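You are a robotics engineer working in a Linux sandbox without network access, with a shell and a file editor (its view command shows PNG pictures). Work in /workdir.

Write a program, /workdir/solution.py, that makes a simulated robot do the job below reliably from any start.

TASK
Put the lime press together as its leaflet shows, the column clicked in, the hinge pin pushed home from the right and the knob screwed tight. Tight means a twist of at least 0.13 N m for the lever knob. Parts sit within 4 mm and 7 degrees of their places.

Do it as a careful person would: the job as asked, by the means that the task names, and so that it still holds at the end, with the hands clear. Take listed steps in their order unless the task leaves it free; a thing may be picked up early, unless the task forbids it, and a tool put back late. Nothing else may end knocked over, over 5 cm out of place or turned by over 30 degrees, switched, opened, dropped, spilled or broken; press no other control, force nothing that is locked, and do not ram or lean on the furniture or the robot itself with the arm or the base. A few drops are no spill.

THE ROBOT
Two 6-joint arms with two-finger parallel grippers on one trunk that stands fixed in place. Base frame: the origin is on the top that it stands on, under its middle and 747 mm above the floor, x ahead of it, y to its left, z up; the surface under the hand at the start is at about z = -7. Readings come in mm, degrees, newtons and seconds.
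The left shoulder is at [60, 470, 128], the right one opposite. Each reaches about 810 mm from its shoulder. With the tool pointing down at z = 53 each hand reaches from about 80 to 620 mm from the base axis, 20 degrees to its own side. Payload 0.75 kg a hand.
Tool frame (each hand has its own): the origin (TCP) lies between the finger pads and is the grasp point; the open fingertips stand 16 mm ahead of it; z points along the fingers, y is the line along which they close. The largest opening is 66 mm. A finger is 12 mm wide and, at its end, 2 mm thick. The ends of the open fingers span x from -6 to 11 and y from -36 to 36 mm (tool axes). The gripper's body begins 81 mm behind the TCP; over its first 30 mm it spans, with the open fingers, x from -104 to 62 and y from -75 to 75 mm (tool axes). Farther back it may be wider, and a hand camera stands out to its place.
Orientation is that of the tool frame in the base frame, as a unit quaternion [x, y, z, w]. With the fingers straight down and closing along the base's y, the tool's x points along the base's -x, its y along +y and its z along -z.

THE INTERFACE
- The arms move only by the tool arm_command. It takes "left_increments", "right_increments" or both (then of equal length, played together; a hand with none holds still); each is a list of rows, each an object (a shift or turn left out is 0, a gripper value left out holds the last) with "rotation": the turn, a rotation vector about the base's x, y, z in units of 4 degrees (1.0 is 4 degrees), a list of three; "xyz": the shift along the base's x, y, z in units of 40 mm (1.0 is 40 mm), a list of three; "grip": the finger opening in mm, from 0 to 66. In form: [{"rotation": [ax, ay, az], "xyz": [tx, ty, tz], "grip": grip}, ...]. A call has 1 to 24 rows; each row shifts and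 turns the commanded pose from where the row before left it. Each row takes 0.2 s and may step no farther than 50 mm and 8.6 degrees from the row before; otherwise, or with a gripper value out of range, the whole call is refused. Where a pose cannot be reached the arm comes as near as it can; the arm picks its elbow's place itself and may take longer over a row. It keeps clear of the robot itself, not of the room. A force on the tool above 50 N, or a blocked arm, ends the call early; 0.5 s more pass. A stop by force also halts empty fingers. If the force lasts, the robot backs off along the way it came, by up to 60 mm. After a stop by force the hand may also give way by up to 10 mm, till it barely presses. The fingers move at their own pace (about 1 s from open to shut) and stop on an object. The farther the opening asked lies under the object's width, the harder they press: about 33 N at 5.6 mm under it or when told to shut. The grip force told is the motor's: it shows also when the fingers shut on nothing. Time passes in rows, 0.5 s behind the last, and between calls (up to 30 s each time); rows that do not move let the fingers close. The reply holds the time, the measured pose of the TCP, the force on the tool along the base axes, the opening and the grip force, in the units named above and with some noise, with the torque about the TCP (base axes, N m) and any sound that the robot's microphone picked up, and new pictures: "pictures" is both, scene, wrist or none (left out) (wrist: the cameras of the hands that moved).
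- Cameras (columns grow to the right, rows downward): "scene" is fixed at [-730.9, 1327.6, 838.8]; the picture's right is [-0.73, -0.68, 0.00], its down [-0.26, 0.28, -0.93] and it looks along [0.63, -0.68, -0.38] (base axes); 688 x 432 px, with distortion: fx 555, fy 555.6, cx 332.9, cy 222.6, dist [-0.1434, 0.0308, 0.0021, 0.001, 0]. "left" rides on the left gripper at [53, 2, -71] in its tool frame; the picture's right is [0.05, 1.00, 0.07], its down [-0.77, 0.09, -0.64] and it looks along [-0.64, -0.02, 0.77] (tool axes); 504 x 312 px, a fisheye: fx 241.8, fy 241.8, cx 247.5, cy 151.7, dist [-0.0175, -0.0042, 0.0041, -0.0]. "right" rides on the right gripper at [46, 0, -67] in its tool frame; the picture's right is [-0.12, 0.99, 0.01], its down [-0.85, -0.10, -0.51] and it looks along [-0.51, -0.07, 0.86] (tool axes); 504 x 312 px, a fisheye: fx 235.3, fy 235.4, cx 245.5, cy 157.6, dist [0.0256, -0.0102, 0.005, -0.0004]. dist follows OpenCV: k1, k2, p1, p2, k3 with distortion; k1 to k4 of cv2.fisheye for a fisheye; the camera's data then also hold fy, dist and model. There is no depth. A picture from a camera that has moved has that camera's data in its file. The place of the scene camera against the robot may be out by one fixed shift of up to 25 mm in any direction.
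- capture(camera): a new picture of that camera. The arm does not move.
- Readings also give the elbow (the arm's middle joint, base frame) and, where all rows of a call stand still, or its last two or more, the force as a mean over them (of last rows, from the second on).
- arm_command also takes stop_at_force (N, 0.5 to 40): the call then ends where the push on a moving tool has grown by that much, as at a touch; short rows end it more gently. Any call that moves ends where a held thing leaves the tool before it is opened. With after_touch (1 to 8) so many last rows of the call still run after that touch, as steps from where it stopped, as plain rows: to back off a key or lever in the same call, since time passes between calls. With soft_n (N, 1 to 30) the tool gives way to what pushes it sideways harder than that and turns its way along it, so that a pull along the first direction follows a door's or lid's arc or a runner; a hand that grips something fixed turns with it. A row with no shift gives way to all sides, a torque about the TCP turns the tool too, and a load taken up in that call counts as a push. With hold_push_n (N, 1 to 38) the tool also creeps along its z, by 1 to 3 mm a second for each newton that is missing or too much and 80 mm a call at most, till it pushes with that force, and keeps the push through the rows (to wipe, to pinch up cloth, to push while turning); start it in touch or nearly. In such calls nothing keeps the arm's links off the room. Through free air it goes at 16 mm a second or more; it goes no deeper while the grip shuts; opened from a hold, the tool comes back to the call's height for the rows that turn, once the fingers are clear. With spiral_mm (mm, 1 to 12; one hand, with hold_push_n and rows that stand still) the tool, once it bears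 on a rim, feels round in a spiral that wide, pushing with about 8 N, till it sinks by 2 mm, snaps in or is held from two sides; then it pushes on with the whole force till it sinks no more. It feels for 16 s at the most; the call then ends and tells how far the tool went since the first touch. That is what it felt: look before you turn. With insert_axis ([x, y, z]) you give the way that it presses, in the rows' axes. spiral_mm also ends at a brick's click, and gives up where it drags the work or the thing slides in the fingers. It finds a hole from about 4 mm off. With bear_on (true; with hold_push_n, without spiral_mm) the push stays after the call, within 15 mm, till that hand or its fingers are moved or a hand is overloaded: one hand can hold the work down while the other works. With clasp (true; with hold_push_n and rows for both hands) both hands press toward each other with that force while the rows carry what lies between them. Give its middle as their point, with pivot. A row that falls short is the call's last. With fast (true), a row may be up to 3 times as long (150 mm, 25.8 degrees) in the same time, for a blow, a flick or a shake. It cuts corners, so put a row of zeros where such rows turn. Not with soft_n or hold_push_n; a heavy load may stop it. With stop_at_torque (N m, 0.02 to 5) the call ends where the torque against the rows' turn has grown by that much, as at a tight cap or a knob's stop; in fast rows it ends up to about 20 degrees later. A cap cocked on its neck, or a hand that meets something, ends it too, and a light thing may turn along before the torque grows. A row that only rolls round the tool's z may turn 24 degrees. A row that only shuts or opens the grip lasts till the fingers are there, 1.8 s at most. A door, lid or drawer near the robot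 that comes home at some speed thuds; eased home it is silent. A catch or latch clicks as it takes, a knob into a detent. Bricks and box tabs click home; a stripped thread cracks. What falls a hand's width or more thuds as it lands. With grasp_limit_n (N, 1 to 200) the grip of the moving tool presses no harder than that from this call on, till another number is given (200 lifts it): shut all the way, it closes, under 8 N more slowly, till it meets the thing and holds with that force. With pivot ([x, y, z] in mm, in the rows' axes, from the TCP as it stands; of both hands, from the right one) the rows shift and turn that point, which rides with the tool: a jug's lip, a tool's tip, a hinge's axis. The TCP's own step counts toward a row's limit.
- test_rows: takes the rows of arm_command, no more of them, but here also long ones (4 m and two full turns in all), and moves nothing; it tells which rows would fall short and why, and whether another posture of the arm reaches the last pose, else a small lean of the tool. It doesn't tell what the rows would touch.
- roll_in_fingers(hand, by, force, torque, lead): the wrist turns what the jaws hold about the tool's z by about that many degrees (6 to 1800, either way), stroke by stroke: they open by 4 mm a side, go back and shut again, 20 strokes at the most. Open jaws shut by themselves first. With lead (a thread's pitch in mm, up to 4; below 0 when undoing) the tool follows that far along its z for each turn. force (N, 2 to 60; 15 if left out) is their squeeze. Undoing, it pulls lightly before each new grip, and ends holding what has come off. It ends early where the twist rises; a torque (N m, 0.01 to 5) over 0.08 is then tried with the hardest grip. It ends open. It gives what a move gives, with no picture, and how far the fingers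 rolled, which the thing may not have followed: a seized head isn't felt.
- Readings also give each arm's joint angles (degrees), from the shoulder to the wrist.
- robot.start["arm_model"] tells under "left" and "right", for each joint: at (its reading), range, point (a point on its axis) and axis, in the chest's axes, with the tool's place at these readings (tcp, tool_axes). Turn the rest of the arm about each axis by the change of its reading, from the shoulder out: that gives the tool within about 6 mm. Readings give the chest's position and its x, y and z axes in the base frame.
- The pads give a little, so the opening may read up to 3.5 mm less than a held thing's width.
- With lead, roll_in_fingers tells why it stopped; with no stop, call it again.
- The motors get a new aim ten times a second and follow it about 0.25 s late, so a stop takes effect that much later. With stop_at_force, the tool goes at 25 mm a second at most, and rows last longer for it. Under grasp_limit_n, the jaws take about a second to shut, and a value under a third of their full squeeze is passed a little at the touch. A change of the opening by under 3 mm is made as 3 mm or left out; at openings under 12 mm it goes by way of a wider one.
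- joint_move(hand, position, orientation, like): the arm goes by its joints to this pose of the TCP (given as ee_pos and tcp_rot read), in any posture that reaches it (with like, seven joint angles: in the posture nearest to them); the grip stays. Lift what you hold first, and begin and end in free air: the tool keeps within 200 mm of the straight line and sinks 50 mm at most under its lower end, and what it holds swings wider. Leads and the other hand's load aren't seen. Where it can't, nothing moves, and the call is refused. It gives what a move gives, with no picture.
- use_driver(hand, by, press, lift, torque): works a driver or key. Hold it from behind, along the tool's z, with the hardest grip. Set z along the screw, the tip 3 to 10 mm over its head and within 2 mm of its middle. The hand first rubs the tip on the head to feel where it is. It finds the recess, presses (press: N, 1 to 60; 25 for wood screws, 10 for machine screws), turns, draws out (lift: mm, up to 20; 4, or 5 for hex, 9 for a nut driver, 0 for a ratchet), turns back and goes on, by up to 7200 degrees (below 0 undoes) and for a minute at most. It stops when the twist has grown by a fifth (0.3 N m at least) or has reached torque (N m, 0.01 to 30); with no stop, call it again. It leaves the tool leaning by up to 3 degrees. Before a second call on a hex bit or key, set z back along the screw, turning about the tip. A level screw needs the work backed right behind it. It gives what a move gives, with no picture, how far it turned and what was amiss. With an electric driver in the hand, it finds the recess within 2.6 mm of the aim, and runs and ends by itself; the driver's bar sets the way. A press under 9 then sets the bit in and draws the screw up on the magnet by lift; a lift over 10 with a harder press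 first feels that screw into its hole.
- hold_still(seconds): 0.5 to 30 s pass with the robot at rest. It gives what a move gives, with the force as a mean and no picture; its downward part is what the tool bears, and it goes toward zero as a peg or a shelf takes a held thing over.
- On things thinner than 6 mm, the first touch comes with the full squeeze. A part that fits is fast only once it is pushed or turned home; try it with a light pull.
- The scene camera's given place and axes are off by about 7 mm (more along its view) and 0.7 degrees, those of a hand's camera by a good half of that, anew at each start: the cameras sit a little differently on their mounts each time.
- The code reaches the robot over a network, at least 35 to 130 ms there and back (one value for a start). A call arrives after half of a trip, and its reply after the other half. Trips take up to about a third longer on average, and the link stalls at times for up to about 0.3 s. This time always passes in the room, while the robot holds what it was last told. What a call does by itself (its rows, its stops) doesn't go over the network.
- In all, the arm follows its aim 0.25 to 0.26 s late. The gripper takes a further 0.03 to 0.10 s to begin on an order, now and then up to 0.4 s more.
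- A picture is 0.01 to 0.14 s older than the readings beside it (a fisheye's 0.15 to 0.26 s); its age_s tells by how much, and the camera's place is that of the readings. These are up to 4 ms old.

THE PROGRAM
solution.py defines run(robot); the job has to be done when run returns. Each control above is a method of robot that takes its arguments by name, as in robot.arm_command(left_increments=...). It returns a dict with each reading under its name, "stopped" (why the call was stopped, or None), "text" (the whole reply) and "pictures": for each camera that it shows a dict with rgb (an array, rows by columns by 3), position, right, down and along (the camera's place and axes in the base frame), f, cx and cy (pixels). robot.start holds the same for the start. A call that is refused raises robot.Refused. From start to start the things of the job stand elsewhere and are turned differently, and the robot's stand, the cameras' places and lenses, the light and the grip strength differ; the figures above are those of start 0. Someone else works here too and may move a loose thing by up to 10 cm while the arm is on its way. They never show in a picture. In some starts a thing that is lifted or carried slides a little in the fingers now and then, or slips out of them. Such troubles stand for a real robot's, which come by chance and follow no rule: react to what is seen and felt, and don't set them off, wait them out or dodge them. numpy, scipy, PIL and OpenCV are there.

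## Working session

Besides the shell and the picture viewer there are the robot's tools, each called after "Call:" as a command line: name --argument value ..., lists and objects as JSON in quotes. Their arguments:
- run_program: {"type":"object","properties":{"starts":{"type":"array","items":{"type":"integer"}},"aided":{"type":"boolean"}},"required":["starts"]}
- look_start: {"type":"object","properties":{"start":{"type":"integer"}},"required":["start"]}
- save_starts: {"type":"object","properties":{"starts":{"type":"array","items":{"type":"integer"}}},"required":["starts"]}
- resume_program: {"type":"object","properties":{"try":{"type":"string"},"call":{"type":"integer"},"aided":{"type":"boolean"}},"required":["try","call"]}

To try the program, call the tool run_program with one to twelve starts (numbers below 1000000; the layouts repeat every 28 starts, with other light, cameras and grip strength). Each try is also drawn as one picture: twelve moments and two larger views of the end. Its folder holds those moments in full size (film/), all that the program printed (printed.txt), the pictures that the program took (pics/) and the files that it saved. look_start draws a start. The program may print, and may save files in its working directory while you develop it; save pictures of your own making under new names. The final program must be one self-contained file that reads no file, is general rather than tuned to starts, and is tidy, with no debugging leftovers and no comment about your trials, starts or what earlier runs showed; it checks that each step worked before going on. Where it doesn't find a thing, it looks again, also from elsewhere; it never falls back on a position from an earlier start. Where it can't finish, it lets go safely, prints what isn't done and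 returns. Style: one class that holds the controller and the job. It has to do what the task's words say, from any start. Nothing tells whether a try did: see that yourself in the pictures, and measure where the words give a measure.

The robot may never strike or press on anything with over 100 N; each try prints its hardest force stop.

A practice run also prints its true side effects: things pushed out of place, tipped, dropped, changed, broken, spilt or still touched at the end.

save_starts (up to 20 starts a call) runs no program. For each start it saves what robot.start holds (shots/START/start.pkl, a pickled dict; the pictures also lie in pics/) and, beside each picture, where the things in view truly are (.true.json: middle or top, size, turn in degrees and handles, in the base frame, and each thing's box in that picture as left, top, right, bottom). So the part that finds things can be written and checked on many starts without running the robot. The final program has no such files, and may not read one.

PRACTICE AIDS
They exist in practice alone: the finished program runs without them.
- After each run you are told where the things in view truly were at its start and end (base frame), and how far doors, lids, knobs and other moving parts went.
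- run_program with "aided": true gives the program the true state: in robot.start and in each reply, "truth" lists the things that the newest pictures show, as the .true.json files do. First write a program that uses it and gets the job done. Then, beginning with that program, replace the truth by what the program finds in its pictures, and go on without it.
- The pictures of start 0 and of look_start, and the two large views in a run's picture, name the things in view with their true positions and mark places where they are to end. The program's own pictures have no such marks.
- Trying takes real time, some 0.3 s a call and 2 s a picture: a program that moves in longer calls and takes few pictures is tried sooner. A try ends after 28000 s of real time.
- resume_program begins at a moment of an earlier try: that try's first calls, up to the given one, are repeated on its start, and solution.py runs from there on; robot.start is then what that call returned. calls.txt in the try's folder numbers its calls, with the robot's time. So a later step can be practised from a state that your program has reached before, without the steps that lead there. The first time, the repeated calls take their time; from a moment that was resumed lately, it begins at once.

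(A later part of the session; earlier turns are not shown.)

```bash
cd /workdir && cat src/c_parts.py src/f_search.py
```

```text
# ---------------------------------------------------------------- the parts of the press

# Each part's frame has z = 0 where the part stands.  The press's x points to its front, its y to the pin's head.
BOWL_X, TOWER_TOP, COLUMN_LENGTH, HOLE_Z, STUD_X, PIN_RADIUS, CHEEK_Y = 75.0, 85.7, 166.0, 156.0, 146.0, 8.8, 11.4
PLATE_TOP, RACK_TOP, HINGE_Z, PIN_HEAD = 14.3, 10.0, 24.0, 13.7
COLUMN_IN_RACK, FUNNEL_IN_RACK = np.array([-70.6, -40.6, RACK_TOP]), np.array([61.6, -37.4, 14.0])
SEATS = {"column": shift(z=55.7), "cup": shift(BOWL_X, 0, 11.7), "holder": shift(z=TOWER_TOP),
         "funnel": shift(BOWL_X, 0, 69.5), "cone": shift(BOWL_X, 0, 97.5), "spring": shift(z=111.7),
         "head": shift(z=155.7), "lever": shift(z=187.7),
         "pin": shift(0, CHEEK_Y, 211.7 - PIN_RADIUS) @ turn("z", -90), "knob": shift(STUD_X, 0, 224.7)}
# What guides each part into its seat, and how far from the seat the two begin to overlap.
GUIDES = {"column": ("base", 30), "cup": ("base", 3), "holder": ("column", 136), "funnel": ("holder", 26),
          "cone": ("funnel", 10), "spring": ("column", 110), "head": ("column", 66), "lever": ("column", 22.4),
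          "pin": ("lever", 32), "knob": ("lever", 12)}
# How deep in its guide a part may still catch on a ledge, and whether it fits closely along and across the press.
LEDGES = {"column": (1, 1, 1), "holder": (14, 1, 1), "spring": (14, 1, 1), "head": (14, 1, 1), "lever": (1, 0, 1),
          "cone": (1, 0, 0), "knob": (0, 0, 0)}
# How far from its seat the fingers leave a part at the latest.
SHORT = {"column": 4.0, "holder": 4.0, "pin": 12.0}
# The point of a part that goes in first, where that is not its origin.
NOSES = {"lever": (0, 0, 11.6), "pin": (32, 0, PIN_RADIUS)}
TONES = {"base": GREEN, "holder": GREEN, "head": GREEN, "lever": GREEN, "pin": BLACK, "knob": BLACK}
ROUND, HINGED = ("cup", "funnel", "cone", "spring", "knob"), ("lever", "pin", "knob")


@functools.cache
def solids():
    green, upright = {"bevel": 1.2, "tone": GREEN}, turn("x", 90)
    lying = shift(z=PIN_RADIUS) @ turn("y", 90)
    roof = np.array([(-13, 33), (14, 33), (14, 37), (0, 41.5), (-13, 37)])
    return {
        "base": [pierced(outline(-29.6, 129.7, -54.8, 54.8, 2, [14] * 4), PLATE_TOP, (BOWL_X, 0, 27.4), 11.7,
                         hole_trust=0.3, **green),
                 sleeve((20.45, 17.5), (10.25, 7.4), PLATE_TOP, TOWER_TOP)],
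        "column": [moved(upright, pierced(outline(-10, 10, 0, COLUMN_LENGTH, -7, (9.9, 9.9, 0, 0)), 7,
                                          (0, HOLE_Z, 3.25)))],
        "cup": [lathe([(0, 0), (25.5, 0), (25.5, 49.5), (23.7, 49.5), (23.7, 1.5), (0, 1.5)],
                      tone=(PLAIN, PLAIN, BRIGHT, DARK, PLAIN), trust=(0, 0.7, 1, 1.5, 0, 0))],
        "holder": [sleeve((17.6, 14.75), (10.4, 7.55), 0, 26), block(16.6, 44, -8.9, 8.9, 0, 10, **green),
                   moved(shift(BOWL_X), lathe([(33.9, 0), (33.9, 9.8), (24.85, 9.8), (24.85, 0), (33.9, 0)],
                                              **green))],
        "funnel": [lathe([(2.6, 0), (4.7, 0), (4.7, 5.5), (24, 19.5), (24, 26), (29.4, 26), (29.4, 37.8),
                          (27.5, 37.8), (27.5, 28), (22, 28), (22, 20.4), (2.6, 7), (2.6, 0)],
                         tone=[PLAIN] * 6 + [BRIGHT, DARK, BRIGHT, DARK, BRIGHT, DARK])],
        "cone": [lathe([(0, 0), (26.5, 0), (26.5, 1.2), (18.6, 1.2), (18.6, 10), (17.5, 17), (15.5, 23), (11.8, 28),
                        (6, 32), (0, 34.6)], tone=[PLAIN, PLAIN, BRIGHT] + [PLAIN] * 6,
                       trust=(1, 1, 1, 0, *[0.7] * 6))],
        "spring": [lathe([(15.4, 0), (15.4, 44), (13.3, 44), (13.3, 0), (15.4, 0)], bevel=1, pitch=(5.5, 5.5, 0, 0, 0),
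                         tone=(BRIGHT, BRIGHT, PLAIN, PLAIN), trust=(1, 1, 0.3, 0, 1))],
        "head": [sleeve((17.6, 14.75), (10.4, 7.55), 0, 32), block(16.6, 84, -9, 9, 24.3, 32, **green),
                 moved(shift(BOWL_X), lathe([(0, 0), (27.7, 0), (27.5, 5), (26.5, 10), (24.5, 15), (21, 19), (15, 22),
                                             (9, 24.5), (0, 25)], trust=0.6))],
        "lever": [block(67.5, 84, -7.1, 7.1, 0, 25, **green), block(14, 158, -7.4, 7.4, 25, 37, **green),
                  *(moved(upright, pierced(outline(-12.2, 24, 11.6, 37, y, [4] * 4), y + 3.8, (0, 24, 3.3),
                                           tone=GREEN)) for y in (-CHEEK_Y, CHEEK_Y - 3.8)),
                  moved(upright, capped([np.c_[roof, np.full(5, y)] for y in (-7.6, 7.6)], tone=GREEN)),
                  moved(shift(STUD_X), lathe([(0, 37), (3.5, 37), (3.5, 48.6), (0, 48.6)], 16))],
        "pin": [moved(lying, lathe([(0, -13.7), (PIN_RADIUS, -13.7), (PIN_RADIUS, 0), (0, 0)], 24, tone=BLACK)),
                moved(lying, lathe([(0, 0), (2.9, 0), (2.9, 28), (1.6, 32), (0, 32)], 16))],
        "knob": [lathe([(0, 0), (9.4, 0), (12.3, 4), (14.9, 9), (15.6, 14), (15.6, 19), (13.9, 24), (11, 26.8),
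                        (6, 29), (0, 29.5)], tone=BLACK)],
        "rack": [block(-104.6, 104.6, -74.7, 74.7, 0, RACK_TOP, tone=(PLAIN, PLAIN, WOOD)),
                 pierced(outline(27.8, 95.4, -71.3, -3.4, RACK_TOP), 40, (61.6, -37.4, 25.4)),
                 block(-91.6, -50.1, -58.6, -22.7, RACK_TOP, 39.5), block(-97, -56, 27.3, 62.6, RACK_TOP, 20),
                 block(-19, -1, -30, -22, RACK_TOP, 19)],
        "leaflet": [moved(turn("y", -54), block(0, 330, -212, 212, -2, 0, tone=BRIGHT))],
    }


# ---------------------------------------------------------------- the robot's own shape

# Pieces are given by two rectangles (x0, x1, y0, y1, z); a finger's y counts from its pad.
FINGER = (((-22.7, 20, 5.6, 27.6, -42), (-2.3, 7.5, 0, 1.8, 16)),
          ((-27, 29, 6, 34, -62), (-23, 27, 5.6, 30, -42)), ((-18, 20, 4, 34, -78), (-20, 22, 4, 34, -62)))


def piece(lower, upper):
    return np.array([outline(*lower), outline(*upper)])


def finger_pieces(opening):
    pieces = [piece(*ends) + (0, opening / 2, 0) for ends in FINGER]
    return [side for corners in pieces for side in (corners, corners[:, ::-1] * (1, -1, 1))]


def fingertips(opening):
    """The edges of the fingers that stand out against the room for the hand's own camera."""
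    root = [(19.1, 27.6, -42), (-22.7, 27.6, -42), (-22.7, 5.65, -42), (23, 5.65, -42)]
    tip = [(7.7, 1.8, 16), (-2.3, 1.8, 16), (-2.3, 0.05, 16), (7.3, 0.05, 16)]
    corners = np.array([0.8 * np.array(root) + 0.2 * np.array(tip), tip]) + (0, opening / 2, 0)
    return shape_of([capped(list(side), tone=BLACK, trust=(0, 0, 1, 1))
                     for side in (corners, corners[:, ::-1] * (1, -1, 1))])


def clear_of_fingers(lens, mount, opening, size):
    """The mask of the pixels that show the room."""
    spots = np.dstack(np.meshgrid(np.arange(size[1]), np.arange(size[0])))
    clear = (norm(spots - lens.centre) < 0.505 * size[1]).astype(np.uint8)
    clear[[0, -1]] = clear[:, [0, -1]] = 0
    for lower, upper in finger_pieces(opening):
        rings = pixels(lens, apply(inverse(mount), np.linspace(lower, upper, 6)))
        for pair in zip(rings, rings[1:]):
            cv2.fillConvexPoly(clear, cv2.convexHull(np.concatenate(pair).round().astype(np.int32)), 0)
    return cv2.erode(clear, cv2.getStructuringElement(cv2.MORPH_ELLIPSE, (7, 7)))


def box(x0, x1, y0, y1, z0, z1):
    return piece((x0, x1, y0, y1, z0), (x0, x1, y0, y1, z1))


def cells_of(pieces):
    """Convex pieces with their bounding planes."""
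    corners = np.array(pieces, float)
    lower, upper = corners[:, 0], corners[:, 1]
    sides = unit(np.cross(np.roll(upper, -1, axis=1) - lower, upper - np.roll(lower, -1, axis=1)))
    normals = np.concatenate([sides, np.broadcast_to([UP, -UP], (len(corners), 2, 3))], axis=1)
    corners = corners.reshape(-1, 8, 3)
    return Record(corners=corners, planes=np.dstack([normals, -(normals @ corners.transpose(0, 2, 1)).max(axis=2)]))


@functools.cache
def arm_cells(opening):
    """The fingers, the rail, the camera, the bracket, the wrist and the two links, each in its link's frame."""
    hand = [*finger_pieces(opening), box(-28, 28, -75, 75, -106, -72), box(28, 66, -18, 18, -92, -62),
            box(-117, -28, -25, 25, -145, -88), box(-32, 32, -45, 45, -222, -106)]
    upper_arm = piece((-25, 25, -45, 45, 0), (-25, 85, -45, 45, 325))
    cells = cells_of([*hand, box(-25, 25, -40, 40, -FOREARM, 0), upper_arm])
    cells.links = [5] * len(hand) + [3, 1]
    return cells


def cloud_of(faces, spacing):
    """Points all over the faces, about that far apart."""
    points = []
    for corners in faces:
        a, b, c = np.roll(corners, -np.argmin(norm(corners - np.roll(corners, -1, axis=0))), axis=0)
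        edge = np.linspace(a, b, int(2 + 1.5 * norm(b - a) / spacing))
        points.append(np.linspace(edge, c, int(2 + 1.5 * norm(c - a) / spacing)).reshape(-1, 3))
    points = np.concatenate([faces.reshape(-1, 3), *points])
    return points[np.unique(np.floor(points / spacing) @ (1e8, 1e4, 1), return_index=True)[1]]


@functools.lru_cache(maxsize=32)
def part_shape(name, scale):
    shape = shape_of(solids()[name], scale)
    bounds = [scale * np.c_[solid.faces.min(axis=(0, 1)), solid.faces.max(axis=(0, 1))] for solid in solids()[name]]
    shape.cells, shape.core = cells_of([box(*bound.ravel()) for bound in bounds]), bounds[0].mean(axis=1)
    shape.cloud = cloud_of(shape.faces, 14 if name == "leaflet" else 5.5)
    return shape


def in_press(name, scale):
    return pose_of(scale * SEATS[name][:3, 3], SEATS[name][:3, :3]) if name in SEATS else np.eye(4)


@functools.lru_cache(maxsize=2)
def press_shape(names, scale):
    return shape_of([moved(in_press(name, scale), part_shape(name, scale)) for name in names])


def symmetries(name, scale, step=15):
    """The turns that leave a part as it is."""
    if name == "pin":
        axis = shift(z=scale * PIN_RADIUS)
        return [axis @ turn("x", angle) @ inverse(axis) for angle in range(0, 360, step)]
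    turns = [turn("z", angle) for angle in range(0, 360, step if name in ROUND else 180 if name == "column" else 360)]
    if name == "spring":
        turns += [shift(z=part_shape(name, scale).high[2]) @ DOWN @ spin for spin in turns]
    return turns


@functools.cache
def resting_poses(name, scale):
    """The ways in which a part can lie with its core over the origin, the upright one first."""
    shape = part_shape(name, scale)
    volumes = np.linalg.det(shape.faces)
    corners = shape.faces.reshape(-1, 3) - volumes @ shape.faces.sum(axis=1) / (4 * volumes.sum())
    hull, downs = ConvexHull(corners), [-UP]
    turns = np.array(symmetries(name, scale))[:, :3, :3]
    for k in np.argsort(-hull.equations[:, 3]):
        down = hull.equations[k, :3]
        bears = np.linalg.lstsq(corners[hull.simplices[k]].T, down, rcond=None)[0].min() > -1e-6
        low = hull.equations[k, 3] > -32 * scale
        if bears and low and angle_between((turns @ down)[:, None], np.array(downs)).min() > 30:
            downs.append(down)
    rests = []
    for down in downs:
        tipped = pose_of((0, 0, 0), Rotation.align_vectors([-UP], [down])[0].as_matrix())
        rests.append(shift(*-apply(tipped, shape.core)[:2], -apply(tipped, shape.faces)[..., 2].min()) @ tipped)
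    return [shift(*-shape.core[:2]), *rests[1:]]


# ---------------------------------------------------------------- searching the table

# Here places and turns on the table are complex numbers.
CHART_STEP = 2.0
WORK_AREA = (-30 - 600j, 720 + 420j)
VIVID = "vivid"


def flat(vectors):
    return vectors[..., 0] + 1j * vectors[..., 1]


def lattice(low, high, step):
    return np.arange(low.real, high.real, step) + 1j * np.arange(low.imag, high.imag, step)[:, None]


def at_height(places, z):
    return np.stack(np.broadcast_arrays(places.real, places.imag, z), axis=-1)


def tone_share(views, points, tone):
    """In what share of the views each point shows green, black or any vivid colour."""
    hits, count = np.zeros(len(points)), np.full(len(points), 0.3)
    for view in views:
        if tone == GREEN:
            mask = (view.image[..., 3] > 7) & (view.image[..., 1] > 1.08 * view.image[..., 2])
        elif tone == BLACK:
            red = view.image[..., 0]
            mask = (red < 0.6 * np.median(red[view.clear > 0])) | (red < 0.6 * cv2.blur(red, (61, 61)))
            mask &= view.image[..., 3] < 12
        else:
            hue = np.log((view.image[..., 0:3:2] + 20) / (view.image[..., 1:2] + 20))
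            wood = np.median(hue[view.clear > 0], axis=0)
            mask = norm(hue - np.clip(hue @ wood / (wood @ wood), 0, 1.3)[..., None] * wood) > 0.2
        spots = np.clip(project(view, points).round().astype(int), 0, np.subtract(mask.shape[::-1], 1))
        shown = view.clear[spots[:, 1], spots[:, 0]]
        hits += shown * cv2.dilate(mask.astype(np.uint8), np.ones((5, 5)))[spots[:, 1], spots[:, 0]]
        count += shown
    return hits / count


def under(body, places, margin):
    """Which places lie under a body, or within the margin of that."""
    rim = cv2.convexHull(apply(body.pose, body.shape.cloud)[:, :2].astype(np.float32))[:, 0] @ (1, 1j)
    sides = np.roll(rim, -1) - rim
    inside = np.abs(places - rim.mean()) < 2 * body.shape.radius + margin
    inside[inside] = (((places[inside, None] - rim) / sides).imag * np.abs(sides)).min(axis=1, initial=999) > -margin
    return inside


def blanked(views, bodies):
    """The views without what these bodies cover in them."""
    copies = [Record(**{**vars(view), "clear": view.clear.copy()}) for view in views]
    for view, body in itertools.product(copies, bodies):
        points = apply(inverse(view.pose) @ body.pose, body.shape.cloud)
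        spots = pixels(view.lens, points[unit(points)[:, 2] > 0.3]).round().astype(np.int32)
        if len(spots):
            cv2.fillConvexPoly(view.clear, cv2.convexHull(spots), 0)
            cv2.polylines(view.clear, [cv2.convexHull(spots)], True, 0, 7)
    return copies


def chart_of(view, places, z, tone, blur):
    """The view's edges as they fall on a level plane: their doubled direction, the tone's slope, and the mask."""
    spots = cv2.resize(project(view, at_height(cv2.resize(places.view(float).reshape(*places.shape, 2), None, fx=0.25,
                                                          fy=0.25) @ (1, 1j), z)), places.shape[::-1])
    image, clear = sample(view.image, spots), sample(view.clear, spots, cv2.INTER_NEAREST)
    dx, dy = (cv2.Sobel(image, -1, k, 1 - k, scale=1 / 8) for k in (1, 0))
    xx, yy, xy = (np.einsum("ijk,ijk->ij", a, b) for a, b in ((dx, dx), (dy, dy), (dx, dy)))
    gain, tone = clear / (xx + yy + np.float32(view.grain ** 2)), unit(np.array(tone)).astype(np.float32)
    field = np.dstack([(xx - yy) * gain, 2 * xy * gain, dx @ tone * np.sqrt(gain), dy @ tone * np.sqrt(gain)])
    return cv2.GaussianBlur(field, (0, 0), blur / CHART_STEP), clear


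def templates_of(shape, rest, tone, count):
    """Edge points of the resting shape from 24 sides and 4 heights, and what a chart should hold at them."""
    points, wanted = [], []
    for side, rise in np.ndindex(24, 4):
        eye = apply(turn("z", 15 * side) @ turn("y", -35 - 15 * rise), (max(350, 2 * shape.radius), 0, 0))
        local, normal, weight, tones, _ = contours(shape, apply(inverse(rest), eye))
        chosen = np.searchsorted(np.cumsum(weight), weight.sum() * (np.arange(count) + 0.5) / count)
        way = np.exp(-1j * np.angle(flat(normal[chosen] @ rest[:3, :3].T)))
        points.append(apply(rest, local[chosen]))
        wanted.append(np.c_[way ** 2, -way * (tones[chosen] @ unit(np.array(tone)))])
    return np.array(points, np.float32), np.array(wanted, np.complex64)


def search(views, shape, rest, tone, places, levels, yaws, step, count=40):
    """The poses in which the resting shape best matches the views, with their scores.

    Each of the places, which lie a step apart, is tried at its level and with each of the yaws.
    """
    points, wanted = templates_of(shape, rest, tone, count)
    offsets, heights, floor = flat(points), points[..., 2], levels.min()
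    turns = np.tile(np.exp(1j * np.radians(yaws)), len(places)).astype(np.complex64)
    places, levels = np.repeat(places, len(yaws)).astype(np.complex64), np.repeat(levels, len(yaws)).astype(np.float32)
    border = (np.abs(offsets).max() + min(1.5 * heights.max(), 300) + 10) * (1 + 1j)
    corner = complex(places.real.min(), places.imag.min()) - border
    area = lattice(corner, complex(places.real.max(), places.imag.max()) + border, CHART_STEP)
    total, shown = np.zeros(len(places)), np.full(len(places), 0.1 * len(views))
    for view in views:
        field, clear = chart_of(view, area, floor, tone, 0.4 * step)
        foot, height = complex(flat(view.pose[:3, 3])), float(view.pose[2, 3])
        reach = cv2.dilate(clear, np.ones((int(shape.radius / CHART_STEP),) * 2))
        cell = (places - corner) / CHART_STEP
        rise = np.degrees(np.arctan2(height - levels, np.abs(foot - places)))
        near = np.flatnonzero((reach[cell.imag.astype(int), cell.real.astype(int)] > 0) & (rise > 25))
        for some in np.array_split(near, 1 + len(near) // 4000) if len(near) else ():
            side = np.round(np.angle((foot - places[some]) / turns[some], deg=True) / 15).astype(int) % 24
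            kind = 4 * side + np.clip(np.round((rise[some] - 35) / 15), 0, 3).astype(int)
            stretch = float(height - floor) / np.maximum(height - levels[some, None] - heights[kind], 20)
            spots = (places[some, None] - foot + turns[some, None] * offsets[kind]) * stretch + complex(foot - corner)
            spots = (spots / CHART_STEP).view(np.float32).reshape(len(some), count, 2)
            match = np.einsum("ijk,ijk->ki", cv2.remap(field, spots, None, cv2.INTER_LINEAR).view(np.complex64),
                              wanted[kind])
            weight = np.sin(np.radians(rise[some])) ** 2 / count
            total[some] += weight * (match[0] / turns[some] ** 2 + match[1] / turns[some]).real
            shown[some] += weight * cv2.remap(clear, spots, None, cv2.INTER_NEAREST).sum(axis=1)
    score, found = total / shown, []
    while len(found) < 4 and score.max() > 0.6 * (found[0][0] if found else 0):
        best = score.argmax()
        pose = shift(*at_height(places[best], levels[best])) @ turn("z", np.angle(turns[best], deg=True)) @ rest
        found.append((score[best], pose))
        score[(np.abs(places - places[best]) < 25) & ((turns / turns[best]).real > 0)] = 0
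    return found


def turned_by_hole(views, knob):
    """The knob's pose.  Its outline is much the same either way up, but its hole shows as a darker spot."""
    centre, length = apply(knob.pose, knob.shape.middle), knob.shape.middle[2]
    rises = np.linspace(-0.999, 0.999, 900)
    ways = at_height(np.sqrt(1 - rises ** 2) * np.exp(2.4j * np.arange(900)), rises)
    across, mouths = unit(np.cross(ways, UP)), centre + length * ways
    ring = np.stack([across * np.cos(k / 2) + np.cross(ways, across) * np.sin(k / 2) for k in range(12)], axis=1)
    depth, shown = np.zeros(len(ways)), np.full(len(ways), 0.1)
    for view in views:
        inner, outer = (project(view, mouths[:, None] + share * length * ring) for share in (0.12, 0.47))
        sight = view.pose[:3, 3] - mouths
        weight = np.clip(4 * dot(unit(sight), ways) - 1.2, 0, 1) * (150 / norm(sight)) ** 3
        weight *= sample(view.clear, outer, cv2.INTER_NEAREST).min(axis=1)
        inner, outer = (np.sort(sample(view.image, spots)[..., :3].mean(axis=2)) + 6 for spots in (inner, outer))
        depth, shown = depth + weight * np.log(outer[:, 1] / inner.mean(axis=1)), shown + weight
    down = -knob.pose[:3, 2]
    if (depth / shown).max() > 0.3:
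        down = ways[np.argmax(depth / shown)]
    elif shown[np.argmax(ways @ down)] > 1:
        down = -UP
    swing = Rotation.align_vectors([down], [-knob.pose[:3, 2]])[0].as_matrix()
    return pose_of(centre, swing) @ shift(*-centre) @ knob.pose
```

```bash
cd /workdir && cat src/d_fit.py src/h_grips.py src/m_control.py
```

```text
# ---------------------------------------------------------------- fitting shapes to pictures

# How far the true edge of a part may lie from that of its shape.
SHAPE_SLOP = 0.25


def channels(rgb):
    """The smoothed picture with its greenness as a fourth channel."""
    image = cv2.GaussianBlur(rgb.astype(np.float32), (0, 0), 0.7)
    return np.dstack([image, 150 * (image[..., 1] - image[..., 0]) / (image[..., 1] + image[..., 0] + 30)])


def body_of(shape, pose, spread=None, about=None, hand=None):
    """A shape at a pose.  With a spread (three shifts and turns in the frame about) a fit may move it."""
    about = shift(*apply(pose, shape.middle)) if about is None else about
    return Record(shape=shape, pose=pose, spread=spread, about=about, hand=hand, support=0.0, seen=0.0)


def visible_edges(view, body, bodies):
    """The body's edge points that show in a view, with their pixels and normals there."""
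    eye = view.pose[:3, 3]
    local, normal, weight, tone, keep = contours(body.shape, apply(inverse(body.pose), eye))
    world = apply(body.pose, local)
    spots = project(view, world)
    shown = sample(view.clear, spots[None], cv2.INTER_NEAREST)[0] > 0 if len(spots) else np.zeros(0, bool)
    for other in bodies:
        if other is not body:
            middle = apply(other.pose, other.shape.middle) - eye
            near = np.flatnonzero(shown & (norm(np.cross(unit(world - eye), middle)) < other.shape.radius))
            if len(near):
                back = inverse(other.pose)
                lifted = world[near] + 1.5 * unit(eye - world[near])
                shown[near] = ~hidden(other.shape.faces, apply(back, eye), apply(back, lifted))
    across = project(view, apply(body.pose, local + 0.1 * normal)) - spots
    coil = project(view, apply(body.pose, local + body.shape.marks["pitch"][keep, None] * UP)) - spots
    coil *= ((norm(coil) > 4) & tone.any(axis=1))[:, None]
    zoom = view.lens.focal[0] / norm(world[shown] - eye)
    return Record(view=view, body=body, local=local[shown], spots=spots[shown], across=unit(across[shown]),
                  weight=np.minimum(weight[shown] * zoom / 4, 1.5), tone=tone[shown], slop=SHAPE_SLOP * zoom,
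                  coil=coil[shown], keep=keep[shown])


def find_steps(edges, reach):
    """Adds the steps in colour that cross each edge point's normal: their offsets and how plain they are."""
    offsets = np.arange(-reach - 1, reach + 1.1, 0.5)
    across, aside = edges.across[:, None], (edges.across @ [[0, 1], [-1, 0]])[:, None]
    line = edges.spots[:, None] + offsets[:, None] * across
    rows = [sample(edges.view.image, line + k * aside, cv2.INTER_CUBIC) for k in (-1.5, 0, 1.5)]
    if edges.coil.any():
        # The outline of a coil is where the picture turns from even to ribbed.
        turns = [sample(edges.view.image, line + k * edges.coil[:, None]) for k in np.linspace(-2, 1, 22)]
        ribs = np.min([norm(np.ptp(turns[first:first + 8], axis=0)) for first in (0, 7, 14)], axis=0)
        ribs = 20 * np.log(ribs + 3 * edges.view.grain)[..., None] * edges.tone[:, None]
        rows = np.where(edges.coil.any(axis=1)[:, None, None], ribs, rows)
    mean = sum(rows) / 3
    step = mean[:, :-2] - mean[:, 2:]
    slope = norm(step)
    suits = 0.4 + 0.6 * np.clip(2 * dot(unit(step[:, 1:-1]), edges.tone[:, None]), -0.5, 1)
    suits[~edges.tone.any(axis=1)] = 1
    skew = norm(rows[2] - rows[0])[:, 2:-2] / 3
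    before, peak, after = slope[:, :-2], slope[:, 1:-1], slope[:, 2:]
    plain = (peak > before) * (peak >= after) * peak ** 2 / (peak ** 2 + edges.view.grain ** 2)
    plain *= (peak ** 2 / (peak ** 2 + 2 * skew ** 2 + 1e-6)) ** 2
    plain *= suits ** 2 * peak / (ndimage.maximum_filter1d(suits * peak, 13, axis=1) + 1e-6)
    place = offsets[2:-2] + 0.25 * np.clip((after - before) / (2 * peak - before - after + 1e-6), -1, 1)
    best = np.argsort(-plain, axis=1)[:, :6]
    edges.place, edges.plain = (np.take_along_axis(x, best, axis=1) for x in (place, plain))


def pull_of(edges, blur):
    """World points, their pixel gradients, how far the picture's steps pull them, and how surely."""
    world = apply(edges.body.pose, edges.local)
    spots = project(edges.view, world[None] + 0.1 * np.eye(4, 3)[:, None])
    slope = dot(spots[:3] - spots[3], edges.across).T / 0.1
    miss = edges.place - dot(spots[3] - edges.spots, edges.across)[:, None]
    share = edges.plain * np.exp(-0.5 * miss ** 2 / (blur ** 2 + edges.slop[:, None] ** 2))
    total = share.sum(axis=1)
    return world, slope, dot(share ** 2, miss) / (dot(share, share) + 1e-12), total / (total + 0.15)


def twist_rows(world, slope, frame):
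    axes = frame[:3, :3]
    return np.c_[slope @ axes, np.radians(np.cross(world - frame[:3, 3], slope) @ axes)]


def gather_edges(views, bodies, blockers, reach):
    found = [visible_edges(view, body, [*bodies, *blockers]) for view in views for body in bodies]
    found = [edges for edges in found if len(edges.spots) > 3]
    for edges in found:
        find_steps(edges, reach)
    return found


def fit(views, bodies, blockers=(), blurs=(4, 2, 1), leader=None):
    """Moves the bodies that have a spread onto the edges in the views, and rates how well all are borne out.

    Each view may be a little off, except against what its own hand holds.  With a leader, things are placed
    as that hand sees them.
    """
    wobble = {hand: np.repeat((0.4, 0.08), 3) * (1 if leader is None else 0.1 if hand == leader else 3)
              for hand in HANDS}
    views = [Record(**{**vars(view), "about": view.pose, "spread": wobble[view.hand]}) for view in views]
    free = [body for body in bodies if body.spread is not None] + views
    starts = [item.pose for item in free]
    slot = {id(item): slice(6 * k, 6 * k + 6) for k, item in enumerate(free)}
    prior = np.concatenate([item.spread for item in free]) ** -2.0
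    state, found, normal = np.zeros(len(prior)), [], np.diag(prior)
    for blur in blurs:
        found = gather_edges(views, bodies, blockers, 2 + 2.5 * blur)
        for softness in blur * np.array([1, 1, 0.85, 0.7, 0.6]):
            normal, drive = np.diag(prior), -prior * state
            for edges in found:
                world, slope, miss, sure = pull_of(edges, softness)
                rows = np.zeros((len(world), len(state)))
                if edges.body.spread is not None:
                    rows[:, slot[id(edges.body)]] = twist_rows(world, slope, edges.body.about)
                if edges.body.hand != edges.view.hand:
                    rows[:, slot[id(edges.view)]] = -twist_rows(world, slope, edges.view.about)
                weighted = rows.T * (edges.weight * sure / ((0.7 + 0.3 * softness) ** 2 + edges.slop ** 2))
                normal, drive = normal + weighted @ rows, drive + weighted @ miss
            state += np.linalg.solve(normal, drive)
            for item, start in zip(free, starts):
                item.pose = item.about @ from_six(state[slot[id(item)]]) @ inverse(item.about) @ start
    doubt = np.sqrt(np.diag(np.linalg.inv(normal)))
    for body in bodies:
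        own = [edges for edges in found if edges.body is body]
        body.seen = sum(edges.weight.sum() for edges in own)
        body.support = sum(edges.weight @ pull_of(edges, 0.6)[3] for edges in own) / (body.seen + 3)
        if body.spread is not None:
            body.change, body.doubt = state[slot[id(body)]], doubt[slot[id(body)]]
    return views



# ---------------------------------------------------------------- ways to hold the parts

PAD, TIP = np.array([2.5, 0, 10]), np.array([2.5, 0, 16])
BACK_OFF = 45.0
# A grip with this demerit serves only to shift a part on the table.
SHIFT_ONLY = 6.0
# The spot between the pads, the width there, the headings and the best tilt of the tool, and the grip's demerit.
PINCHES = {
    "base": [((0, 0, 56), 40.9, (90, 270), 0, 0), ((0, 0, 56), 35, (0, 180), 0, 0)],
    "column": [((0, 0, 90), 14, (0,), 45, 0), ((0, 0, 125), 14, (0,), 35, 1), ((0, 0, 105), 20, (90,), 40, 2),
               ((-3, 0, 78), 14, (0,), 90, SHIFT_ONLY), ((0, -2, 78), 20, (90,), 90, SHIFT_ONLY)],
    "cup": [((0, 0, 34), 51, (0,), 20, 0), ((0, 0, 14), 51, (0,), 140, SHIFT_ONLY)],
    "holder": [((0, 0, 18), 29.5, (0, 180), 45, 0), ((0, 0, 21), 35.2, (90, 270), 45, 1.5),
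               ((32, 0, 9), 17.8, (0, 180), 20, SHIFT_ONLY),
               *((apply(shift(BOWL_X) @ turn("z", way), (0, 29.4, 9)), 9, (way, way + 180), 20, SHIFT_ONLY)
                 for way in range(-180, 1, 45))],
    "funnel": [((0, 0, 34), 58.8, (0,), 10, 0), *(((0, y, 37), 1.9, (0,), 5, 1) for y in (-28.45, 28.45)),
               ((0, 0, 29), 58.8, (0,), 180, SHIFT_ONLY), ((0, 0, -2), 9.4, (0,), 180, 2 * SHIFT_ONLY)],
    "cone": [((0, 0, 10), 36.4, (0,), 15, 0), ((0, 0, 1), 53, (0,), 140, SHIFT_ONLY)],
    "spring": [((0, 0, 31), 30.8, (0,), 30, 0)],
    "head": [((45, 0, 26), 18, (0, 180), 20, 0), ((0, 0, 19), 29.5, (0, 180), 25, 5),
             ((BOWL_X, 0, 10), 55.2, (45, 135, 225, 315), 20, SHIFT_ONLY),
             ((0, 0, 12), 35.2, (90, 270), 130, SHIFT_ONLY)],
    "lever": [*(((x, 0, 31), 14.8, (0, 180), 30, ((x - 62) / 22) ** 2) for x in (40, 55, 76, 100, 120)),
              ((75.75, -1.5, 14), 16.5, (90,), 90, SHIFT_ONLY), ((75.75, 1.5, 14), 16.5, (270,), 90, SHIFT_ONLY)],
    "pin": [((-7, 0, 9.3), 17.6, (0,), 0, 0), ((-7, 0, 9.3), 17.6, (180,), 0, 2),
            *(((x, 0, 10), 5.8, (0, 180), 0, SHIFT_ONLY) for x in (10, 22)),
            ((9.15, 0, 10), 45.7, (90, 270), 0, 2 * SHIFT_ONLY)],
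    "knob": [((-2.5, 0, 16.5), 31.2, (0,), 0, 0)],
}


def hand_fits(tool, opening, cloud, margin=1.5):
    """Whether the fingers stay this far from the cloud, and the rest of the hand a little farther."""
    room = gaps(hand_shape(round(opening)).cells, tool[None], cloud, -np.inf)
    return room[:6].min() > margin and room[6:].min() > margin + 5.5


@functools.cache
def grips_for(name, scale):
    """The poses of the tool in a part's frame in which it can hold the part, the best first."""
    cloud, grips = part_shape(name, scale).cloud.T, []
    for spot, width, headings, best, demerit in PINCHES[name]:
        opening = min(scale * width + 9, 66)
        for way, tilt in itertools.product(headings, range(-180, 180, 10)):
            tool = shift(*scale * np.array(spot)) @ turn("z", way) @ turn("y", -best - tilt) @ DOWN @ shift(*-PAD)
            if hand_fits(tool, opening, cloud):
                slant = SHIFT_ONLY if tilt and name == "knob" else min((tilt / 18) ** 2, SHIFT_ONLY)
                grips.append(Record(tool=tool, width=scale * width, opening=opening,
                                    cost=demerit + slant + abs(tilt) / 100))
    return sorted(grips, key=lambda grip: grip.cost)


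def strain(q, heavy=False):
    """How awkward a posture is.  The shoulder can't lift a heavy part far out."""
    if q is None or q[4] < 14 or q[2] < 26 or wrist_radius(q) < 100:
        return np.inf
    elbow, forearm, wrist, roll = np.abs(q[2:]).tolist()
    excess = ((60 - elbow) / 20, (36 - elbow) / 5, (35 - wrist) / 15, (wrist - 110) / 10, (forearm - 60) / 35,
              (roll - 140) / 20, (170 - wrist_radius(q)) / 35, heavy * (wrist_radius(q) - 450) / 20)
    return sum(part * part for part in excess if part > 0) + (forearm / 120) ** 2 + (roll / 300) ** 2


def easiest(hand, tools, lift, opening, cloud, floor, limit=np.inf, heavy=False):
    """Which of the tool's poses is easiest to reach, also backed off and lifted: its cost and its index."""
    options = []
    for index, tool in enumerate(tools):
        if tool[2, 2] < -0.3 and strain(joints_for(hand, tool, 5)) < limit:
            stations = (tool, tool @ shift(z=-BACK_OFF), shift(*lift) @ tool, shift(*lift / 2) @ tool)
            postures = [joints_for(hand, station, 5) for station in stations]
            options.append((max(strain(q, heavy) for q in postures), index, postures))
    best = None
    for cost, index, postures in sorted(options):
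        total = cost
        for q in postures:
            if total < limit:
                room = arm_room(hand, q, opening, cloud, floor - 1)
                total = max(total, cost + (max(18 - room, 0) / 6) ** 2 if room > 9 else np.inf)
        if total < limit:
            limit, best = total, index
    return (np.inf, None) if best is None else (limit, best)


def meeting_poses(left, right):
    """Poses of a part, high between the arms, in which the two tools that hold it point toward each other."""
    sides = np.array([right[:3, 2] - left[:3, 2], right[:3, 2] + left[:3, 2] + 0.01 * left[:3, 0]])
    facing = pose_of((0, 0, 0), Rotation.align_vectors([(0, 1, 0), -UP], unit(sides))[0].as_matrix())
    return [shift(x, 0, z) @ turn("y", lean) @ turn("x", slope) @ facing
            for x, z, lean, slope in itertools.product((180, 300, 420), (150, 250, 350), (-40, 0, 40), (-20, 0, 20))]


# ---------------------------------------------------------------- the controller and the job

OPEN = 66.0
# The share of a shape's edges that has to be borne out from afar, from close by, after a mishap, and to end a search.
SURE, CLEAR, BEYOND_DOUBT, PLAINLY = 0.35, 0.4, 0.5, 0.6
LIFT = 40.0
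TIGHT = 0.13
ATTEMPTS = 6
# The cost of putting a part down once more; it is high for those that tip easily.
DETOUR = {**dict.fromkeys(SEATS, 4.0), "column": 30.0, "funnel": 12.0, "lever": 10.0, "pin": 6.0}
# By how much a fit may shift and turn a thing.
IN_HAND, AT_REST, IN_SEAT = (1.5, 0.25, 1.5, 0.2, 3, 0.2), (3, 3, 1, 1, 1, 3), (1, 1, 1.5, 1, 1, 1)
ON_TABLE, IN_PLAY, LOOSE = (3, 3, 1, 0.1, 0.1, 1.5), (1.5, 1.5, 1, 0.4, 0.4, 0.5), (3, 3, 3, 3, 3, 3)
PECKS = ((0, 0), (0, 0), (0.8, 0), (-0.8, 0), (0, 0), (0, 1), (0, -1), (1.4, 0), (-1.4, 0))
JOINT_PLAY = np.array([0.12, 0.75, 0.3, 0.15, 0.25, 0.15])
# In N m for a degree.
JOINT_STIFFNESS = np.array([0.8, 5, 4.2, 0.9, 0.75, 0.18])
JOINT_SAG = np.array([0, 0.5, 0, 0, 0.4, 0])
PARKED = {"left": np.array([-15.0, -35, 100, 0, 90, 0]), "right": np.array([10.0, -35, 100, 0, 90, 0])}
SURVEY = {
    "left": [(-10, 15, 55, 0, 115, 65), (-70, 15, 75, 45, 75, 105), (-70, -5, 95, 40, 65, 110),
             (-80, -15, 95, 25, 110, 25), (-70, 0, 85, -15, 90, -95), (-25, 5, 75, -30, 100, -75),
             (-15, -25, 110, -50, 85, -115)],
    "right": [(60, 5, 70, 5, 115, 25), (35, 15, 75, 50, 55, 100), (5, -25, 110, 35, 105, 75),
              (70, -45, 115, 15, 100, 90), (45, -35, 115, -10, 115, 20), (0, -20, 95, -10, 110, -105),
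              (40, -15, 105, -20, 60, -120), (70, 5, 70, -25, 85, -120)]}


class PressBuilder:
    """Drives the robot through the job.  A step that can't go on raises RuntimeError."""

    def __init__(self, robot):
        self.robot, self.reply, self.clicked = robot, robot.start, False
        self.aim = {hand: read_joints(self.reply, hand) for hand in HANDS}
        self.slack = {hand: np.zeros(6) for hand in HANDS}
        self.lead = {hand: np.zeros(6) for hand in HANDS}
        self.mount = {hand: inverse(read_tool(self.reply, hand)) @ camera_pose(self.reply["pictures"][hand])
                      for hand in HANDS}
        self.errors = np.zeros(24)
        self.table, self.scale = 190.0, 1.0
        self.things, self.clutter, self.done = {}, np.zeros((0, 3)), ["base"]
        self.failed_grips = []

    # ------------------------------------------------------------ readings

    def joints(self, hand):
        return read_joints(self.reply, hand) + self.errors[ERROR_SLOT[hand]][:6]

    def tool(self, hand):
        return forward(hand, self.joints(hand))

    def opening(self, hand):
        return self.reply[hand + "_opening"]

    def load(self, hand):
        return next((body for body in self.things.values() if body.hand == hand), None)

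    def obstacles(self, hand=None, without=()):
        """Points on everything in the way; with a hand, its load is left out and the other arm is included."""
        clouds = [apply(body.pose, body.shape.cloud) for name, body in self.things.items()
                  if name not in without and (hand is None or body.hand != hand)]
        if hand:
            clouds.append(arm_cloud(OTHER[hand], self.joints(OTHER[hand])))
        return np.ascontiguousarray(np.concatenate([fixture_cloud(), self.clutter, *clouds]).T)

    # ------------------------------------------------------------ moving

    def take_reply(self, reply):
        self.reply, sound = reply, str(reply.get("heard"))
        self.clicked = "snap" in sound or "click" in sound or (self.clicked and "pop" not in sound)
        for name, body in self.things.items():
            if body.hand:
                body.pose = self.tool(body.hand) @ body.grip
                if "left the tool" in str(reply["stopped"]) or self.opening(body.hand) < 0.85 * body.pinch.width - 4:
                    self.aim[body.hand], body.hand = read_joints(reply, body.hand), None
                    raise RuntimeError(f"the {name} has slipped out of the fingers")

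    def command(self, hand, aims, grip=None, **options):
        """Aims the arm at these postures, one in each row.  Returns why it stopped early, or None."""
        for first in range(0, len(aims), 24):
            rows = self.rows(hand, aims[first:first + 24])
            if grip is not None and not first:
                rows[0]["grip"] = float(np.clip(grip, 0, OPEN))
            self.take_reply(self.robot.arm_command(**{hand + "_increments": rows}, **options))
            if self.reply["stopped"]:
                self.aim[hand], self.lead[hand] = read_joints(self.reply, hand), -JOINT_SAG
                return self.reply["stopped"]
        return None

    def rows(self, hand, aims):
        """Takes the aim through these postures, and returns the rows that do so."""
        rows = []
        for aim in aims:
            step = step_between(forward(hand, self.aim[hand]), forward(hand, aim))
            rows.append({"xyz": (step[:3] / 40).tolist(), "rotation": (step[3:] / 4).tolist()})
            self.slack[hand] = np.clip(self.slack[hand] + aim - self.aim[hand], -JOINT_PLAY, JOINT_PLAY)
            self.aim[hand] = aim
        return rows

    def travel(self, hand, goal, grip=None):
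        """Takes the arm to a posture on a path that keeps clear of everything."""
        if goal is None:
            raise RuntimeError(f"the {hand} arm can't reach its place")
        if joint_distance(self.joints(hand), goal) < 15 and grip is None:
            return
        cloud, load = self.obstacles(hand), self.load(hand)
        opening = max(self.opening(hand), grip or 0)

        def room(q):
            own = arm_room(hand, q, opening, cloud, self.table)
            return min(own, part_room(load.shape, forward(hand, q) @ load.grip, cloud, self.table)) if load else own

        start = self.joints(hand)
        route = find_route(hand, start, goal, room, 26) or find_route(hand, start, goal, room, 14)
        if not route:
            raise RuntimeError(f"the {hand} arm has no free path")
        aims = [q - self.errors[ERROR_SLOT[hand]][:6] - JOINT_SAG for q in route]
        aims[0] = self.aim[hand] = np.clip(self.aim[hand], aims[0] - JOINT_PLAY - 0.6, aims[0] + JOINT_PLAY + 0.6)
        stopped = self.command(hand, paced(hand, aims, 36 if load else 47) + aims[-1:], grip)
        if stopped:
            raise RuntimeError(f"the {hand} arm was stopped: {stopped}")
        self.note_lead(hand)

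    def park(self, hand):
        self.travel(hand, PARKED[hand])

    def nudge(self, hand, tool, pace=10.0, press=0.0):
        """Shifts the aim by as much as the tool lies off this pose, and by the press, taking up the joints' play."""
        posture = joints_for(hand, tool)
        if posture is None:
            raise RuntimeError(f"the {hand} arm can't reach its place")
        change = posture - self.joints(hand) + press
        take_up = (np.sign(change) * JOINT_PLAY - self.slack[hand]) * np.minimum(np.abs(change) / 0.15, 0.8)
        start = self.aim[hand] + take_up
        return self.command(hand, paced(hand, [start, start + change], pace))

    def pressing(self, hand, force, point):
        """The change of aim that makes the soft arm press with this force at the point."""
        wrench = np.r_[np.degrees(force), np.cross(point - self.tool(hand)[:3, 3], force)] / 1000
        return wrench @ jacobian(hand, self.joints(hand)) / JOINT_STIFFNESS

    def glide(self, hand, goal):
        """Moves the tool straight to near the goal."""
        here = self.tool(hand)
        step = step_between(here, goal)
        for share in np.linspace(0, 1, int(2 + norm(step[:3]) / 50))[1:]:
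            if self.nudge(hand, stepped(here, share * step), 14):
                raise RuntimeError(f"the {hand} arm was stopped: {self.reply['stopped']}")

    def advance(self, hand, goal, way, point=None, step=3.0, patience=6.0, steer=1.0):
        """Feeds the tool along the way to the goal, and steers the point that it carries onto its line.

        Gives up when the aim has run ahead by the patience, in mm.  Returns how far short of the goal it ended.
        """
        offset = np.eye(4) if point is None else shift(*apply(inverse(self.tool(hand)), point))
        lag = 0.0
        while True:
            here = self.tool(hand) @ offset
            miss = step_between(here, goal @ offset)
            left = miss[:3] @ way
            if left < 1 or lag > patience or (lag and -way @ self.reply[hand + "_force"] > 15):
                return left
            ahead, aside = min(step, 0.7 * left + 0.4), miss[:3] - left * way
            wish = np.r_[ahead * way + steer * aside * np.clip(norm(aside), 0.5, 0.9),
                         miss[3:] * np.clip(norm(miss[3:]), 0.6, 0.9)]
            if self.nudge(hand, stepped(here, wish) @ inverse(offset)):
                return left
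            went = ((self.tool(hand) @ offset)[:3, 3] - here[:3, 3]) @ way
            lag = max(lag + ahead - 1.6 * max(went, 0), 0.0)

    def feel_round(self, hand, way):
        """Lets the tool seek a hole in a spiral."""
        if not self.command(hand, [self.aim[hand]] * 2, hold_push_n=3, spiral_mm=3, insert_axis=way.tolist()):
            self.aim[hand] = read_joints(self.reply, hand) + self.lead[hand]
        self.relax(hand)

    def relax(self, hand):
        """Takes the aim back to where the arm is, so that it no longer presses on anything."""
        self.command(hand, paced(hand, [self.aim[hand], read_joints(self.reply, hand) + self.lead[hand]], 12))
        self.slack[hand] = np.zeros(6)

    def note_lead(self, hand):
        """Notes how far the aim leads the arm while that touches nothing."""
        self.lead[hand] = self.aim[hand] - self.slack[hand] - read_joints(self.reply, hand)

    def wait(self, seconds):
        self.take_reply(self.robot.hold_still(seconds=seconds))

    def set_grip(self, hand, opening, **options):
        self.command(hand, [self.aim[hand]] * 3, opening, **options)
```

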